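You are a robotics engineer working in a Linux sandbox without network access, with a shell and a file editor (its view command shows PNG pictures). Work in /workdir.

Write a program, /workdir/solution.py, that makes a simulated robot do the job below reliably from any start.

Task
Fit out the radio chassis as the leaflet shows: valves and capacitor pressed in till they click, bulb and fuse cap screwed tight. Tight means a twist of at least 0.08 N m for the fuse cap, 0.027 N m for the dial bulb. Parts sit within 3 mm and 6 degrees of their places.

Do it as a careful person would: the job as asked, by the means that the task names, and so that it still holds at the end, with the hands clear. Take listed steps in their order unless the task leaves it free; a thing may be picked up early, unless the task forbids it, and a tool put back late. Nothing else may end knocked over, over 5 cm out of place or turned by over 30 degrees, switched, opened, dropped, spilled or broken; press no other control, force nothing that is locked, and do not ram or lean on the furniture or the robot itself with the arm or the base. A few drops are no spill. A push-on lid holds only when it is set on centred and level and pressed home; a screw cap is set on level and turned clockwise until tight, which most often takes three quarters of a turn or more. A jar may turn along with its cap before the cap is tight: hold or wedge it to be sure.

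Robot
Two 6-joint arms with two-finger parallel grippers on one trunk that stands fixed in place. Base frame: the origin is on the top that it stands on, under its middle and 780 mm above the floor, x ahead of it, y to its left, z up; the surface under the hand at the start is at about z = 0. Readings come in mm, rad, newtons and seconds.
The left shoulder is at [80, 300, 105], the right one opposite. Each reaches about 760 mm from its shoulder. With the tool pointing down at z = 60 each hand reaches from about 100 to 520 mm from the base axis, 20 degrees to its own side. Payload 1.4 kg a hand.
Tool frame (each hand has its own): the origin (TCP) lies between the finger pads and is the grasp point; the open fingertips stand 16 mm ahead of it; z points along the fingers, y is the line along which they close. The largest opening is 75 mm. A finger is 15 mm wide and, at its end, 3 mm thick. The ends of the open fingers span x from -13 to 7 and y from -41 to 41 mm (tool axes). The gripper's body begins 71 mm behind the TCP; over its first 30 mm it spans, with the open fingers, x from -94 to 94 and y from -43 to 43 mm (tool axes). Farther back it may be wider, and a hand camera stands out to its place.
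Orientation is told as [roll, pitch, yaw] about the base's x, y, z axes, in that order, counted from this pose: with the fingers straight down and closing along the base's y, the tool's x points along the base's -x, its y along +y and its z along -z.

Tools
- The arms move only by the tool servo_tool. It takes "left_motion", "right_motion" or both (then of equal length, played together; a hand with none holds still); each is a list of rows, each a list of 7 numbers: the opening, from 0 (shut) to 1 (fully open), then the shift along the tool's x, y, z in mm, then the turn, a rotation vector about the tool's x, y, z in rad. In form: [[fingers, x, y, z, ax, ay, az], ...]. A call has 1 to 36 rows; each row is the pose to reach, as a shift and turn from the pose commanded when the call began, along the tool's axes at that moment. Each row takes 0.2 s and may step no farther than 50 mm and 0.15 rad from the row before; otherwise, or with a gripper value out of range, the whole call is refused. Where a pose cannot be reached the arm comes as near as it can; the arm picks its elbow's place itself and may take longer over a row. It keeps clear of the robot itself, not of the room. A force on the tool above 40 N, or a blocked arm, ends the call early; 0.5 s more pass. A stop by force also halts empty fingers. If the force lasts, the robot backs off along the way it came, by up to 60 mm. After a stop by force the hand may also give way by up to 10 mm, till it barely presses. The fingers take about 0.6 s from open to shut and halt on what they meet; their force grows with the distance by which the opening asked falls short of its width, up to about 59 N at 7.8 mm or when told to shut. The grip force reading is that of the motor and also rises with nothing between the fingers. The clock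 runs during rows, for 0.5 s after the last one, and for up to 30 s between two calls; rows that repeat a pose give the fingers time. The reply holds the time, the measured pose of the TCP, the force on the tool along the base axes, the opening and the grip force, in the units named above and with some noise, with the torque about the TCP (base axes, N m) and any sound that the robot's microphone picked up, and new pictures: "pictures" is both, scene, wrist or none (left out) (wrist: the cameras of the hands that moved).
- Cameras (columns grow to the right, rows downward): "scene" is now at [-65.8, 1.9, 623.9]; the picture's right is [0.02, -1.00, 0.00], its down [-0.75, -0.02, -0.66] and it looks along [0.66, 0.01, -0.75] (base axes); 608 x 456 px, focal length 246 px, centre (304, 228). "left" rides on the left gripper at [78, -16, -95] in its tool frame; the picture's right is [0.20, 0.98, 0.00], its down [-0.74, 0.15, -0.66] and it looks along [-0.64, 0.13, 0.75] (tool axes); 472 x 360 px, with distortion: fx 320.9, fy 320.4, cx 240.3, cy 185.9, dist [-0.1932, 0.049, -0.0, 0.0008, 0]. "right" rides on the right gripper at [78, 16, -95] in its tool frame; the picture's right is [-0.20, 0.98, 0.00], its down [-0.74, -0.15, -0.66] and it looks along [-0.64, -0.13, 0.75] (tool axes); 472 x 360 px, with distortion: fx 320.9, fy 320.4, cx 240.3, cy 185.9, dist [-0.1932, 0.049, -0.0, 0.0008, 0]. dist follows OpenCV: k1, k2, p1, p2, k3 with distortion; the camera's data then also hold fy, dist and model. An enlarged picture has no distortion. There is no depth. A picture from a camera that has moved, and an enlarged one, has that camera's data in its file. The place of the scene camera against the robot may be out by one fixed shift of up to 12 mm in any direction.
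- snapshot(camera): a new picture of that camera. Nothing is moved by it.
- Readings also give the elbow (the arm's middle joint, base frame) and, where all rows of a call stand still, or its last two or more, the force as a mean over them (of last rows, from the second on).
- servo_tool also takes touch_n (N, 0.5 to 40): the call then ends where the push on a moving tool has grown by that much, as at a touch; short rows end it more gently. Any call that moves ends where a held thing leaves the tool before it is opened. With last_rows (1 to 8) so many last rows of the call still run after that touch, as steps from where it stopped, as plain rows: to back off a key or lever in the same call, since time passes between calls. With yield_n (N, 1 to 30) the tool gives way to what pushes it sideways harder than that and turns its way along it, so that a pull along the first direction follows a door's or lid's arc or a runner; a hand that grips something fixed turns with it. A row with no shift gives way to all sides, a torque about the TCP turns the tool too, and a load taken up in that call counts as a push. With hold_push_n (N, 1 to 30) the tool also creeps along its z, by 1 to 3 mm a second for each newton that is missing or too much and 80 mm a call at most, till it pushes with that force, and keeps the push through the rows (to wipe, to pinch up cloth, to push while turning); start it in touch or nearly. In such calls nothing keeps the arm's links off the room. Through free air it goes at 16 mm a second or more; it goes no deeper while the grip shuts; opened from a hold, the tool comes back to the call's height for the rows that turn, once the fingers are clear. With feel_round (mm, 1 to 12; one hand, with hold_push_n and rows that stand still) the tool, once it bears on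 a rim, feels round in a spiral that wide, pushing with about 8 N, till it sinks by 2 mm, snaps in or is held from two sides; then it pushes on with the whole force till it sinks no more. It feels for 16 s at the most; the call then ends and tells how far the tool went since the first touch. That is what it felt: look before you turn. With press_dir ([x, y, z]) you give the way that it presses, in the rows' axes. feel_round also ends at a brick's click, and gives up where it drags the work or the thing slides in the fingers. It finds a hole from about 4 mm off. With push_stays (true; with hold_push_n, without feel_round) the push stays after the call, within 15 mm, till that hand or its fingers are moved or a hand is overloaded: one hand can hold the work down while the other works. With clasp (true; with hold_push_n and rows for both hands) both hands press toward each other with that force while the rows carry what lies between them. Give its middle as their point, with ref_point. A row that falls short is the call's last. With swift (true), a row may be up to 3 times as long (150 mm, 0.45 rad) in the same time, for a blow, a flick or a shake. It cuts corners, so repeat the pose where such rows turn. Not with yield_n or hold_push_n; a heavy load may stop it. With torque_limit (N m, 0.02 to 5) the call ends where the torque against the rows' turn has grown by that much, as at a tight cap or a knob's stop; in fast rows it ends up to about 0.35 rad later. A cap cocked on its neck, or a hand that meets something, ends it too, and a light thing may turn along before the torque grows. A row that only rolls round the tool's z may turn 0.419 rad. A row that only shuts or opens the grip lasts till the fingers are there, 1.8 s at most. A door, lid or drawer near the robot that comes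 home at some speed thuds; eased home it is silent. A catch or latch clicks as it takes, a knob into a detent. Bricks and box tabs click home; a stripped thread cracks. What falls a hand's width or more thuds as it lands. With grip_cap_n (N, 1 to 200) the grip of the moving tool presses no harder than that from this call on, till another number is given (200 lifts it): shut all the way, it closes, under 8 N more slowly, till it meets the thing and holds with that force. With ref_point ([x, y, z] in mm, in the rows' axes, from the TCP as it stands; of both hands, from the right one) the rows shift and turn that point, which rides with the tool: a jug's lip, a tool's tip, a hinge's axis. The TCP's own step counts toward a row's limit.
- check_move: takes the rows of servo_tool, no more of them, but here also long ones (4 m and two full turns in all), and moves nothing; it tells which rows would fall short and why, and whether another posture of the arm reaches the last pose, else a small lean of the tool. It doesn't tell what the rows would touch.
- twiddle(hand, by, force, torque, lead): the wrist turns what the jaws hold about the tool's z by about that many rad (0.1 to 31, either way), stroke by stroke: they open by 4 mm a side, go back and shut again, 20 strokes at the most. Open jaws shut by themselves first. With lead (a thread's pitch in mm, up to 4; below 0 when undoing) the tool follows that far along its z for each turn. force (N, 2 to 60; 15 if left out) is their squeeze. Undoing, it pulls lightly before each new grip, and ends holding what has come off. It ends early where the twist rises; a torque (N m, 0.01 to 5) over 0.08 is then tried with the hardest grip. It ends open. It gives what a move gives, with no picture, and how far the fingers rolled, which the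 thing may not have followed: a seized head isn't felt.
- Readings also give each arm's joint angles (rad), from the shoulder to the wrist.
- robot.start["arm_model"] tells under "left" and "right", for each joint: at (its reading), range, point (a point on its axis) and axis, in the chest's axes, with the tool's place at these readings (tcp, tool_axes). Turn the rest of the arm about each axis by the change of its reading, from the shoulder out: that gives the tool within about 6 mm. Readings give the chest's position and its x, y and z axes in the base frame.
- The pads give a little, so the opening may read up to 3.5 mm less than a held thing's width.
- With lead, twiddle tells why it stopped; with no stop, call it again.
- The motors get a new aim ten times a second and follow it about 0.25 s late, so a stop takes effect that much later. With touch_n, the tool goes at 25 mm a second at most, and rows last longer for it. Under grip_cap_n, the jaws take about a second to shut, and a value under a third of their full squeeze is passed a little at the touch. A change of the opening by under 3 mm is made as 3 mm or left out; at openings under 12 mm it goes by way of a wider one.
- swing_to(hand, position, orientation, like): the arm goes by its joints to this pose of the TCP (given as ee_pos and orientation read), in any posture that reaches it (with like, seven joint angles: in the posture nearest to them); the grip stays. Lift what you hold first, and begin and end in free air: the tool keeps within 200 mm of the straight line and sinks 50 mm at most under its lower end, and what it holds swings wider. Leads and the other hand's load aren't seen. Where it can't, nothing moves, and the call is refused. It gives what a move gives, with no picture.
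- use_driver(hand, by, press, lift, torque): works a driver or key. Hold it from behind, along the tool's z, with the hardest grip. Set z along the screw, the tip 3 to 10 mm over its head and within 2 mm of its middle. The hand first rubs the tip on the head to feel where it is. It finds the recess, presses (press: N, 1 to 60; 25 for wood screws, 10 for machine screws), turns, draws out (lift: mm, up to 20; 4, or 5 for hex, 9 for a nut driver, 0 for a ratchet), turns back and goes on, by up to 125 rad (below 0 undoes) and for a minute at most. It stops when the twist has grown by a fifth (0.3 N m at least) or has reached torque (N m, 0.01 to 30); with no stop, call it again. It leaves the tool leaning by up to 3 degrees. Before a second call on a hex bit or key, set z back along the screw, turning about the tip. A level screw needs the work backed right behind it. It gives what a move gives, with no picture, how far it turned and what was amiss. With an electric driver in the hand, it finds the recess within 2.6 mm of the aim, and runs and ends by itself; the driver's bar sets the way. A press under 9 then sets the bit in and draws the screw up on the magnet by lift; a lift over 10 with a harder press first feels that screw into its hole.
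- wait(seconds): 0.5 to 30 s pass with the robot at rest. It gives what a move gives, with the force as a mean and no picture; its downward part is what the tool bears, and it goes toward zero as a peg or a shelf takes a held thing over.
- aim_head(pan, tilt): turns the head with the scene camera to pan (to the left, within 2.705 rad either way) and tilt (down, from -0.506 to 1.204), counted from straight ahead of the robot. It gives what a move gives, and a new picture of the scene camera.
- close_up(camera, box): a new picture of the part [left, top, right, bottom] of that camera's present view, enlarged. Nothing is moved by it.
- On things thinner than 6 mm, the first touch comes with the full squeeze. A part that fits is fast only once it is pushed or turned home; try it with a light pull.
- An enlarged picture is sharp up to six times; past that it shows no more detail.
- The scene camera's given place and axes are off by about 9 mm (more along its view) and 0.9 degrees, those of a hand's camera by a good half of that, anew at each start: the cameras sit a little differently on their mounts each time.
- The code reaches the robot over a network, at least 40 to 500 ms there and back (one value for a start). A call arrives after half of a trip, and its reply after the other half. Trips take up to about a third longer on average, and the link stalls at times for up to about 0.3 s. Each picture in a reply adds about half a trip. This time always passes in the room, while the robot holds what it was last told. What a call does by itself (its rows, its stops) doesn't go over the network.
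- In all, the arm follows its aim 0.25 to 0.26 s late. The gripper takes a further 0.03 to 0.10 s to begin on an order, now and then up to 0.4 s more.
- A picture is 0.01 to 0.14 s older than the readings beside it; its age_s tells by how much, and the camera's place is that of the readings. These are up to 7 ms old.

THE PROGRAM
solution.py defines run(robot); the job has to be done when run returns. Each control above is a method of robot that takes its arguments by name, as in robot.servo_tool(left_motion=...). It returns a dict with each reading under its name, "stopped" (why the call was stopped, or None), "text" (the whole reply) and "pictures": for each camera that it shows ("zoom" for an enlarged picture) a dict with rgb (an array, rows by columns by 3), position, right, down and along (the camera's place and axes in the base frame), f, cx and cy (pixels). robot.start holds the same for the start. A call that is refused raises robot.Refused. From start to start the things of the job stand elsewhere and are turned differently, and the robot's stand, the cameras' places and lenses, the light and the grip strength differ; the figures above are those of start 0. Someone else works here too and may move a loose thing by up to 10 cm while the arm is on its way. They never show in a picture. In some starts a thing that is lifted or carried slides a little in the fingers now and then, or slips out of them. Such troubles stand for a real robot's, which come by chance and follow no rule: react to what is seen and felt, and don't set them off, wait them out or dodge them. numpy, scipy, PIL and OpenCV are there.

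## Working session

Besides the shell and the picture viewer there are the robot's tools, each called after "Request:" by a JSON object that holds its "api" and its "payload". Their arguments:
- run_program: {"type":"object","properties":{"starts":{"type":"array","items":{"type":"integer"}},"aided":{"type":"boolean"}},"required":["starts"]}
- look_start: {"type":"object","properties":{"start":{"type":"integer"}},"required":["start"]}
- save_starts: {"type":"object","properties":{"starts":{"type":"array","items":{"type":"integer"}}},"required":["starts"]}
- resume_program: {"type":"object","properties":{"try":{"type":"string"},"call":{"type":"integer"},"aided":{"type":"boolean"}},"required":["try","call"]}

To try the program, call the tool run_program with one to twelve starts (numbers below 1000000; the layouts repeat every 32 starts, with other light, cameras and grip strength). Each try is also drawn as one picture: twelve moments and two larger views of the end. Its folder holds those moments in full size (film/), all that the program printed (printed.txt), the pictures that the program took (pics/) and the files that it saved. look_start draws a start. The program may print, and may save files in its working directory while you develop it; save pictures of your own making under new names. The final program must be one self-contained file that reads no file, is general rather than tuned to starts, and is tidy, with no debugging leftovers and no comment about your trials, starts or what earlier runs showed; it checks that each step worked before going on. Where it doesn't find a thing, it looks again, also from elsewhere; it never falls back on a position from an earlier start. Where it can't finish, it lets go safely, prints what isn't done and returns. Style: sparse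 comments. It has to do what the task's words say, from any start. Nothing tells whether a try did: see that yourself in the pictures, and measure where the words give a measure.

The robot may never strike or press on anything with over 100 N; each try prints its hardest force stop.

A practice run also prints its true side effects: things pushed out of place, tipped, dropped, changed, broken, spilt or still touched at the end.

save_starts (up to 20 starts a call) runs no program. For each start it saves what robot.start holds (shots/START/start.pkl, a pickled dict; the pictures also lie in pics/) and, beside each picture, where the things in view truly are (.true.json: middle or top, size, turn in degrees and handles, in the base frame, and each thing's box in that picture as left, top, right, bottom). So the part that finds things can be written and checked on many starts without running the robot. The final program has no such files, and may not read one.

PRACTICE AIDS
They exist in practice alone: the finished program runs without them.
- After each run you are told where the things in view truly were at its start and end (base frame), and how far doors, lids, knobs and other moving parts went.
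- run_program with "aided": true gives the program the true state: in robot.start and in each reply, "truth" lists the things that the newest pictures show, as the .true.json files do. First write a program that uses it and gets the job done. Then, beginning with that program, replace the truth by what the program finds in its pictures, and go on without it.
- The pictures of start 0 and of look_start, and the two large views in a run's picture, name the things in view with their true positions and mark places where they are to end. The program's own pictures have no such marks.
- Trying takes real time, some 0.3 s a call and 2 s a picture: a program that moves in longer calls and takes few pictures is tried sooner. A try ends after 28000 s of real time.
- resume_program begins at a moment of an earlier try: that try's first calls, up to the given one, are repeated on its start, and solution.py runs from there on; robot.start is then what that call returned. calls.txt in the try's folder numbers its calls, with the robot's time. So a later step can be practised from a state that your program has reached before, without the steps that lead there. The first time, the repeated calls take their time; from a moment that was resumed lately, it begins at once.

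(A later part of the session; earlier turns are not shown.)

```bash
cd /workdir && cat src/model.py src/arm.py
```

```text
# ---------------------------------------------------------------- the kit, in the chassis frame (mm)

PLATE = 56.8
BOARD = 9.0
# x, y, outer radius, inner radius, height
TUBES = {
    'bulb': (-7.55, -146.0, 7.45, 5.0, 9.6),
    'fuse': (45.7, -135.95, 10.0, 6.4, 19.7),
    'large valve': (40.65, 43.25, 20.3, 16.75, 8.5),
    'capacitor': (40.65, -18.2, 18.85, 15.15, 8.5),
    'red valve': (40.65, -77.6, 17.35, 13.65, 8.5),
    'left': (-39.8, 125.8, 14.8, 11.25, 8.5),
    'middle': (-39.8, 13.05, 14.8, 11.25, 8.5),
    'right': (-39.8, -99.7, 14.8, 11.25, 8.5),
}
FRAMES = {'silver coil': (-39.8, 69.4, 15.5, 13.4, 8.45), 'copper coil': (-39.8, -43.3, 15.5, 13.4, 8.45)}
SOCKETS = {**TUBES, **FRAMES}
BODY = ([-80, -162, BOARD], [80, 162, PLATE])
CORE = ([23.2, 88.85, PLATE], [58.4, 153.7, PLATE + 51.5])
WINDING = ([11, 100, PLATE + 6], [71, 143, PLATE + 46])
KNOBS = [([-94, y - 12, 25], [-80, y + 12, 52]) for y in (-135, 135)]
CHASSIS = [Block(corners(*box)) for box in [BODY, CORE, WINDING] + KNOBS]
BOARD_BOX = ([-115, -375, 0], [115, 375, BOARD])
HOLDERS = [(-75, -215, 12.5, 8), (-75, -277, 12, 8)]
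FIXTURES = [box_solid(*box) for box in [BODY, CORE, WINDING] + KNOBS]
FIXTURES += [box_solid([0, -212, 0], [60, 212, 330], shift([117, 0, 0]) @ about(1, 0.63))]  # the leaflet
FIXTURES += [Solid(shift([x, y, BOARD]), [r, h]) for x, y, r, h in HOLDERS]
FIXTURES += [Solid(shift([x, y, PLATE]), [r] * (1 + (name in FRAMES)) + [h]) for name, (x, y, r, _, h) in SOCKETS.items()]
FLOORS = [box_solid(*BOARD_BOX), box_solid([-900, -900, -80], [900, 900, 0])]


def chassis_edges(eye, step):
    lines = []
    for x, y, outer, inner, h in TUBES.values():
        lines += [circle(r, PLATE + h, step, (x, y))[:2] for r in (outer, inner)]
        P, tangent, out = circle(outer, PLATE, step, (x, y))
        near = out @ (eye - [x, y, 0]) > outer
        lines.append((P[near], tangent[near]))
        P, tangent, _ = circle(inner, PLATE, step, (x, y))
        mouth = P + (eye - P) * h / max(eye[2] - PLATE, 1)
        clear = np.hypot(mouth[:, 0] - x, mouth[:, 1] - y) < inner - 0.5
        lines.append((P[clear], tangent[clear]))
    for x, y, outer, inner, h in FRAMES.values():
        lines += box_edges([x - outer, y - outer, PLATE], [x + outer, y + outer, PLATE + h], eye, step)
        rim = corners([x - inner, y - inner, PLATE + h], [x + inner, y + inner, PLATE + h])[[0, 2, 6, 4, 0]]
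        lines += [segment(a, b, step) for a, b in zip(rim, rim[1:])]
    rim = corners([-79.2, -162, PLATE], [79.2, 162, PLATE])[[0, 2, 6, 4, 0]]
    lines += [segment(a, b, 2 * step) for a, b in zip(rim, rim[1:])]
    lines += [circle(2.2, PLATE + 1.1, step, (-73.2, y))[:2] for y in np.linspace(-154, 154, 6)]
    lines += box_edges(*CORE, eye, 1.5 * step)
    P, tangent = joined(lines)
    seen = ~(CHASSIS[1].hides(P, eye, -1) | CHASSIS[2].hides(P, eye, 1))
    return P[seen], tangent[seen]


class Kind:
    """A kind of part: its outline as (height, radius), the circles that show on it, and where to grip it."""

    def __init__(self, name, outline, marks, grips, core=None, square=False):
        self.name, self.outline, self.marks, self.grips, self.square = name, outline, marks, grips, square
        self.length, self.radius = outline[-1][0], max(r for _, r in outline)
        self.core = []
        if core:
            low, high, disc, stem = core
            self.core = [(low, 0), (low, disc), (low + 0.6, disc), (low + 0.6, stem),
                         (high - 0.6, stem), (high - 0.6, disc), (high, disc), (high, 0)]
        r = self.radius
        self.box = ([-r, -r, 0], [r, r, self.length])
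        rings = [circle(r, z, r / 2)[0] for z, r in outline if r > 0]
        self.block = Block(corners(*self.box) if square else np.vstack(rings))
        self.middle = shift([0, 0, self.length / 2])

    def width(self, height):
        return 2 * np.interp(height + np.arange(-8, 9), *np.array(self.outline).T).max()

    def contour(self, eye, step):
        if self.square:
            dot = [circle(3.9, self.length + 0.5, step)[:2]] if eye[2] > self.length + 10 else []
            return joined(box_edges(*self.box, eye, step, 1.0, step >= 2) + dot)
        lines = lathe_edges(self.outline, self.marks, eye, step)
        if self.core:
            lines += lathe_edges(self.core, [self.core[2][0], self.core[5][0]], eye, step)
        return joined(lines)

    def solid(self, T):
        return Solid(T @ self.middle, [self.radius] * (1 + self.square) + [self.length / 2])

    def balls(self):
        radius = self.radius * (1.3 if self.square else 1.05)
        heights = np.linspace(0.7 * radius, self.length - 0.7 * radius, 5)
        return np.c_[heights[:, None] * UP, np.full(5, radius)]


SMALL = Kind('small valve', [(0, 0), (0, 9.8), (1.4, 10.7), (20, 10.7), (20.1, 10.55), (53, 10.5), (59.1, 8), (62, 2.3), (62, 0)],
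             [20], [42, 34], core=(23.4, 45.6, 8.1, 5.4))
LARGE = Kind('large valve', [(0, 0), (0, 15.6), (1.2, 16.4), (19.6, 16.4), (19.7, 14.5), (23.9, 15.15), (54.7, 19.5),
                             (74.1, 14.05), (83.8, 13.5), (91, 4.05), (91, 0)], [19.6], [54], core=(22.7, 74.3, 11.8, 8.1))
RED = Kind('red valve', [(0, 0), (0, 13.15), (19.6, 13.15), (25.1, 13.45), (47.1, 15.8), (67.4, 11.55), (79, 4), (79, 0)],
           [0, 19.6, 79], [47])
CAPACITOR = Kind('capacitor', [(0, 0), (0, 13.85), (1.7, 14.85), (49.6, 15), (55.9, 15.05), (66.6, 14.6), (68, 12.2), (68, 0)],
                 [49.6, 55.9, 68], [48, 38])
BULB = Kind('bulb', [(0, 0), (0, 3.7), (1.4, 4.7), (11.8, 4.9), (16.9, 7.8), (28.5, 7.7), (31.7, 5.7), (34, 3.8), (34, 0)],
            [11.8], [24])
FUSE = Kind('fuse', [(0, 0), (0, 6.35), (6.6, 6.45), (29, 6.45), (36, 6.35), (36, 0)], [0, 6.6, 29, 36], [30])
CAP = Kind('fuse cap', [(0, 0), (0, 10.4), (0, 13.35), (30, 13.35), (30, 0)], [0, 30], [20])
CAN = Kind('screening can', [(0, 0), (0, 16.75), (12.3, 16.85), (54.4, 16.85), (67.7, 16.7), (70, 15.05), (70, 4.85), (70, 0)],
           [0, 12.3, 54.4, 67.7, 70], [48, 38])
COPPER, SILVER = (Kind(name, [(0, 0), (0, 13), (56, 13), (56, 0)], [], [44, 36], square=True) for name in ('copper coil', 'silver coil'))
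KINDS = [BULB, FUSE, CAP, LARGE, CAPACITOR, RED, SMALL, CAN, COPPER, SILVER]

# ---------------------------------------------------------------- the hand, in the tool frame

FULL = 75.0
TIP = 16.8
FINGER_OUTLINE = np.array([[-39, 1.4, -23.5], [-5, -0.2, 14.9], [6.5, 0.3, 17], [7.65, 2.6, 16.5], [8, 7.4, -11], [8.1, 23.8, -50.5]])
FINGER = [Block([[-5, 0, 15], [6.5, 0, 17], [7.6, 2.6, 16.5], [-5, 2.6, 15], [8, 0.5, -11], [8, 7.4, -11], [-28, 1, -11], [-28, 6, -11]]),
          Block([[8, 0.5, -11], [8, 7.4, -11], [-28, 1, -11], [-28, 6, -11], [9, 2, -60], [9, 25, -60], [8.1, 24, -50],
                 [-80, 2, -60], [-80, 25, -60]])]
PALM = Block(corners([-94, -45, -101], [12, 45, -60]))


def finger_edges(opening):
    def contour(eye, step):
        sides = [(FINGER_OUTLINE + [0, opening / 2, 0]) * [1, s, 1] for s in (1, -1)]
        return joined([segment(a, b, step) for side in sides for a, b in zip(side, side[1:])])
    return contour


def finger_balls():
    balls = []
    for z in (TIP - 0.5, 12, 7, 1, -5, -11, -19, -28, -38, -48, -58):
        back = max(-5.5 - 1.2 * (TIP - z), -86)
        thick = np.interp(-z, [-TIP, 11, 50], [2.6, 7.4, 24])
        margin = np.interp(-z, [-TIP, 0, 50], [0.5, 1.0, 4.0])
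        for x in np.linspace(back, 7.6, 3 + int((7.6 - back) / (9 if z > -12 else 22))):
            balls += [[x, 0.5 + margin, z, margin], [x, thick, z, margin]]
    return np.array(balls)


FINGER_BALLS = finger_balls()
PALM_BALLS = np.array([[x, y, -80, 18] for x in (-80, -42, -4) for y in (-34, 0, 34)] + [[-44, 0, z, 40] for z in (-115, -150)]
                      + [[x, 0, -104, 16] for x in (25, 50)], float)


def hand_balls(opening, side):
    """Groups of balls (x, y, z, radius) that cover the hand."""
    fingers = np.vstack([(FINGER_BALLS + [0, opening / 2, 0, 0]) * [1, s, 1, 1] for s in (1, -1)])
    ends = fingers[:, 2] > -20
    return [fingers[ends], fingers[~ends], np.vstack([PALM_BALLS, [78, -16 * side, -95, 24]])]


def hand_covers(T, opening):
    return [(block, T @ np.diag([1, s, 1, 1]) @ shift([0, opening / 2, 0])) for block in FINGER for s in (1, -1)] + [(PALM, T)]


# ---------------------------------------------------------------- the arms

JOINTS = [0, 1, 3, 4, 5, 6]
LINKS = np.array([[20, 0, 0], [0, 0, 264.0], [-60, 0, 245.0], [0, 0, 74.05], [44.05, 0, 166.33]])
LINK_MASS = np.array([1.47, 0.98, 0.47, 0.4, 0.75])
# shift and turn of the foot, joint offsets, give per N m, shift and turn of the camera
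CAL_SPREAD = np.r_[[12] * 3, 0.004, 0.004, 0.02, [0.02] * 3, [0.06] * 3, 1e-4, 0.001, 0.002, 0.004, 0.004, 1e-4, [7] * 3, [0.008] * 3]
CAL_USUAL = np.r_[np.zeros(12), 0, 0.0005, 0.0015, 0.003, 0.003, 0, np.zeros(6)]


def frames(q):
    """Shoulder, elbow, wrist pitch, wrist yaw and tool for joint angles q, from the arm's foot."""
    q = np.moveaxis(np.asarray(q, float), -1, 0)
    found = [about(2, q[0]) @ shift(LINKS[0])]
    for angle, link in zip(q[1:4], LINKS[1:4]):
        found.append(found[-1] @ about(1, angle) @ shift(link))
    return found + [found[-1] @ about(0, q[4]) @ about(2, q[5]) @ shift(LINKS[4])]


def angles_for(T):
    """Inverse of frames; beyond reach the elbow comes out straight."""
    wrist = apply(T, -LINKS[4])
    yaw = np.arctan2(wrist[..., 1], wrist[..., 0])
    M = about(2, -yaw) @ T
    pitch = np.arctan2(M[..., 0, 2], M[..., 2, 2]) % (2 * np.pi)
    r = np.hypot(wrist[..., 0], wrist[..., 1]) - LINKS[0, 0] - LINKS[3, 2] * np.sin(pitch)
    z = wrist[..., 2] - LINKS[3, 2] * np.cos(pitch)
    upper, fore = np.linalg.norm(LINKS[1:3], axis=1)
    bend = np.arccos(np.clip((r * r + z * z - upper ** 2 - fore ** 2) / (2 * upper * fore), -1, 1))
    shoulder = np.arctan2(r, z) - np.arctan2(fore * np.sin(bend), upper + fore * np.cos(bend))
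    elbow = bend - np.arctan2(LINKS[2, 0], LINKS[2, 2])
    return np.stack([yaw, shoulder, elbow, pitch - shoulder - elbow, -np.arcsin(np.clip(M[..., 1, 2], -1, 1)),
                     np.arctan2(M[..., 1, 0], M[..., 1, 1])], -1)


def gravity_load(q):
    F = frames(q)
    points = np.array([np.zeros(3)] + [f[:3, 3] for f in F[:4]] + [F[3][:3, 3]])
    axes = np.array([UP] + [F[0][:3, 1]] * 3 + [F[3][:3, 0], F[4][:3, 2]])
    centres = np.vstack([(points[1:4] + points[2:5]) / 2, apply(F[4], [[-44, 0, -131], [-44, 0, -90]])])
    lever = centres[None] - points[:, None]
    moment = axes[:, None, 1] * lever[..., 0] - axes[:, None, 0] * lever[..., 1]
    return (moment * np.triu(np.ones((6, 5)), -1)) @ LINK_MASS * 9.81e-3


class Arm:
    """One arm, with the model that maps its readings to where the hand truly is."""

    def __init__(self, robot, hand):
        self.robot, self.hand = robot, hand
        self.side = side = 1 if hand == 'left' else -1
        start, model = robot.start, robot.start['arm_model'][hand]
        chest = pose(np.array(start['chest axes']).T, start['chest position'])
        self.root = chest @ shift([*model['point'][0][:2], model['point'][1][2]])
        ends = (np.array(model['range'])[JOINTS].T - [0, 0, 0, 0, np.pi / 2, 0]) * [-side, 1, 1, 1, -side, -side]
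        self.lo, self.hi = np.maximum(ends.min(0), [-1.9, -0.9, 0.45, -9, -1.35, -9]), np.minimum(ends.max(0), [1.9, 9, 2.8, 9, 1.35, 9])
        self.reply = start
        self.grip = 1.0
        self.stand = np.eye(4)
        self.cal = CAL_USUAL.copy()
        self.sightings = []
        self.finger_sighting = None
        self.mount = inv(self.read) @ camera_pose(start['pictures'][hand])
        self.looks = 1

    def reading(self, name):
        return self.reply[self.hand + '_' + name]

    @property
    def opening(self):
        return self.reading('opening')

    @property
    def read(self):
        return pose(Rot.from_euler('xyz', self.reading('orientation')).as_matrix() @ DOWN, self.reading('ee_pos'))

    @property
    def motors(self):
        return angles_for(inv(self.root) @ self.read)

    @property
    def foot(self):
        return self.stand @ self.root @ shifted(self.cal[:6])

    @property
    def lens(self):
        return self.mount @ shifted(self.cal[18:])

    def slack(self, q):
        return self.cal[6:12] + self.cal[12:18] * gravity_load(q)

    @property
    def q(self):
        return self.motors + self.slack(self.motors)

    @property
    def T(self):
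        return self.tool_at(self.q)

    def tool_at(self, q):
        return self.foot @ frames(q)[4]

    def joints_for(self, T):
        return angles_for(inv(self.foot) @ T)

    def room(self, q):
        """How far the joints are from their nearest stop."""
        q = q - self.slack(np.array([0, 0.5, 1.3, 1.0, 0, 0]))
        return np.minimum(q - self.lo, self.hi - q).min(-1)

    def reading_for(self, q):
        return self.root @ frames(q - self.slack(q - self.slack(q)))[4]

    def calibrate(self):
        def misfit(cal):
            foot, lens = self.stand @ self.root @ shifted(cal[:6]), self.mount @ shifted(cal[18:])
            tools = frames(motors + cal[6:12] + cal[12:18] * loads)[4]
            errors = np.array(backs) @ foot @ tools @ lens
            errors = np.c_[errors[:, :3, 3], Rot.from_matrix(errors[:, :3, :3]).as_rotvec()]
            found = [np.einsum('kij,kj->ki', weights, errors).ravel(), (cal - CAL_USUAL) / CAL_SPREAD]
            if self.finger_sighting:
                found.append(self.finger_sighting[1] @ twist_of(self.finger_sighting[0] @ lens))
            return np.concatenate(found)

        motors, loads, backs, weights = (np.array(column) for column in zip(*self.sightings))
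        count = 6 * len(motors)
        for _ in range(3):
            r = misfit(self.cal)
            J = np.array([(misfit(self.cal + 1e-3 * s) - r) / 1e-3 for s in np.diag(CAL_SPREAD)]).T
            w = np.r_[np.repeat(1 / (1 + (r[:count].reshape(-1, 6) ** 2).sum(1) / 40), 6), np.ones(len(r) - count)]
            self.cal = self.cal - CAL_SPREAD * np.linalg.solve((J * w[:, None]).T @ J, J.T @ (w * r))

    def add_sighting(self, view, information):
        self.sightings.append((view.motors, gravity_load(view.motors), inv(view.T), whitener(information, 0.4, 0.0015)))
        self.calibrate()

    def look(self, box=(0, 0, 472, 360)):
        view = View(self.robot.close_up(camera=self.hand, box=[float(b) for b in box])['pictures']['zoom'])
        self.looks += 1
        if self.looks < 8:
            self.mount = between(self.mount, inv(self.read) @ view.given, 1 / self.looks)
        view.motors = angles_for(inv(self.root) @ view.given @ inv(self.mount))
        view.tool = self.tool_at(view.motors + self.slack(view.motors))
        view.T = view.tool @ self.lens
        view.covers = hand_covers(view.tool, self.opening)
        return view

    def look_at(self, points):
        return self.look(box_round(apply(inv(self.T @ self.lens), points), 300, (240, 186), (472, 360)))

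    def send(self, rows, **options):
        rows = [[float(v) for v in row] for row in rows]
        self.reply = self.robot.servo_tool(**{self.hand + '_motion': rows}, **options)
        return self.reply

    def follow(self, path, step=40.0, turn=0.13, **options):
        """Runs through the joint angles in turn, by straight lines between them."""
        dense = [self.q]
        for q in path:
            dense += list(np.linspace(dense[-1], q, int(np.abs(q - dense[-1]).max() / 0.02) + 2)[1:])
        poses = frames(dense)[4]
        gaps = inv(poses[:-1]) @ poses[1:]
        effort = np.maximum(np.linalg.norm(gaps[:, :3, 3], axis=1) / step, Rot.from_matrix(gaps[:, :3, :3]).magnitude() / turn)
        way = np.r_[0, np.cumsum(effort + 1e-6)]
        marks = np.linspace(0, way[-1], int(way[-1] * 1.1) + 2)[1:]
        if len(marks) > 2:
            marks = np.r_[0.4 * marks[0], marks[:-1], marks[-1] - 0.3 * marks[0], marks[-1]]
        goals = [self.reading_for(np.array([np.interp(m, way, column) for column in np.array(dense).T])) for m in marks]
        for chunk in np.array_split(np.arange(len(goals)), (len(goals) + 17) // 18):
            back = inv(self.read)
            if self.send([[self.grip, *twist_of(back @ goals[k])] for k in chunk], **options)['stopped']:
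                return False
        return True

    def glide(self, *goals, step=15.0, **options):
        """Takes the tool along straight lines."""
        poses = [self.T]
        for T in goals:
            poses += [between(poses[-1], T, share) for share in np.linspace(0, 1, 7)[1:]]
        return self.follow(self.joints_for(np.array(poses[1:])), step, 0.1, **options)

    def settle(self, T, within, point):
        """Homes in on T from above and always from one side, so that the joints' friction repeats itself."""
        q = self.joints_for(T)
        rise = self.joints_for(shift(3 * UP) @ T) - q
        wanted = self.reading_for(q)
        aside = inv(wanted) @ self.reading_for(q + rise + np.where(rise < 0, -1, 1) * [0.006, 0.003, 0.003, 0.008, 0.018, 0.018])
        for attempt in range(5):
            error = inv(self.read) @ wanted
            miss = apply(self.T, point) - apply(T, point)
            if attempt and np.hypot(*miss[:2]) < within and abs(miss[2]) < 1 and np.linalg.norm(twist_of(error)[3:]) < 0.012:
                return
            self.send([[self.grip, *twist_of(between(error, error @ aside, share))] for share in (1, 1, 0.5, 0.15, 0)])

    def open_to(self, opening, rows=2, **options):
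        self.grip = float(np.clip(opening / FULL, 0, 1))
        return self.send([[self.grip, 0, 0, 0, 0, 0, 0]] * rows, **options)

    def heard(self):
        return ' '.join(line for line in self.reply['text'].splitlines() if line.startswith('heard'))

    def push(self, force, rows, **options):
        return self.send([[self.grip, 0, 0, 0, 0, 0, 0]] * rows, hold_push_n=force, press_dir=self.row_axis(-UP), **options)

    def row_axis(self, direction):
        """A true direction, in the axes that the rows are told in."""
        return [float(v) for v in unit((inv(self.read) @ self.reading_for(self.joints_for(shift(8 * unit(direction)) @ self.T)))[:3, 3])]

    def gaps(self, q, opening, solids, held=None, enough=12.0, floors=()):
        """At each of the joint angles, how near the hand, its load and the forearm come to anything."""
        F = [self.foot @ f for f in frames(q)]
        groups = [(apply(F[4], balls[:, :3]), balls[:, 3]) for balls in hand_balls(opening, self.side)]
        shoulder, elbow, pitch, yaw = (f[:, None, :3, 3] for f in F[:4])
        palm, upper = groups[2][0] - shoulder, unit(elbow - shoulder)
        along = np.clip((palm * upper).sum(-1, keepdims=True), -100, LINKS[1, 2])
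        own = (np.linalg.norm(palm - along * upper, axis=-1) - groups[2][1]).min(1) - 55
        groups.append((np.concatenate([elbow + s * (pitch - elbow) for s in (0, 0.25, 0.5, 0.75, 1)], 1), np.full(5, 48)))
        groups.append((yaw, np.full(1, 48)))
        if held:
            balls = held[0].balls()
            groups.append((apply(F[4] @ held[1], balls[:, :3]), balls[:, 3]))
        gap = np.minimum(clearance(groups, solids, enough), own)
        if floors:
            low = np.minimum(clearance(groups[:1], floors, 3) * enough / 3, clearance(groups[1:], floors, enough))
            gap = np.minimum(gap, low)
        return gap

    def solids(self):
        F = [self.foot @ f for f in frames(self.q)]
        points = [f[:3, 3] for f in F[:4]]
        return [rod_solid(a - 30 * unit(b - a), b + 30 * unit(b - a), 55) for a, b in zip(points, points[1:])] + [
            box_solid([-100, -70, -200], [100, 70, 25], F[4])]
```

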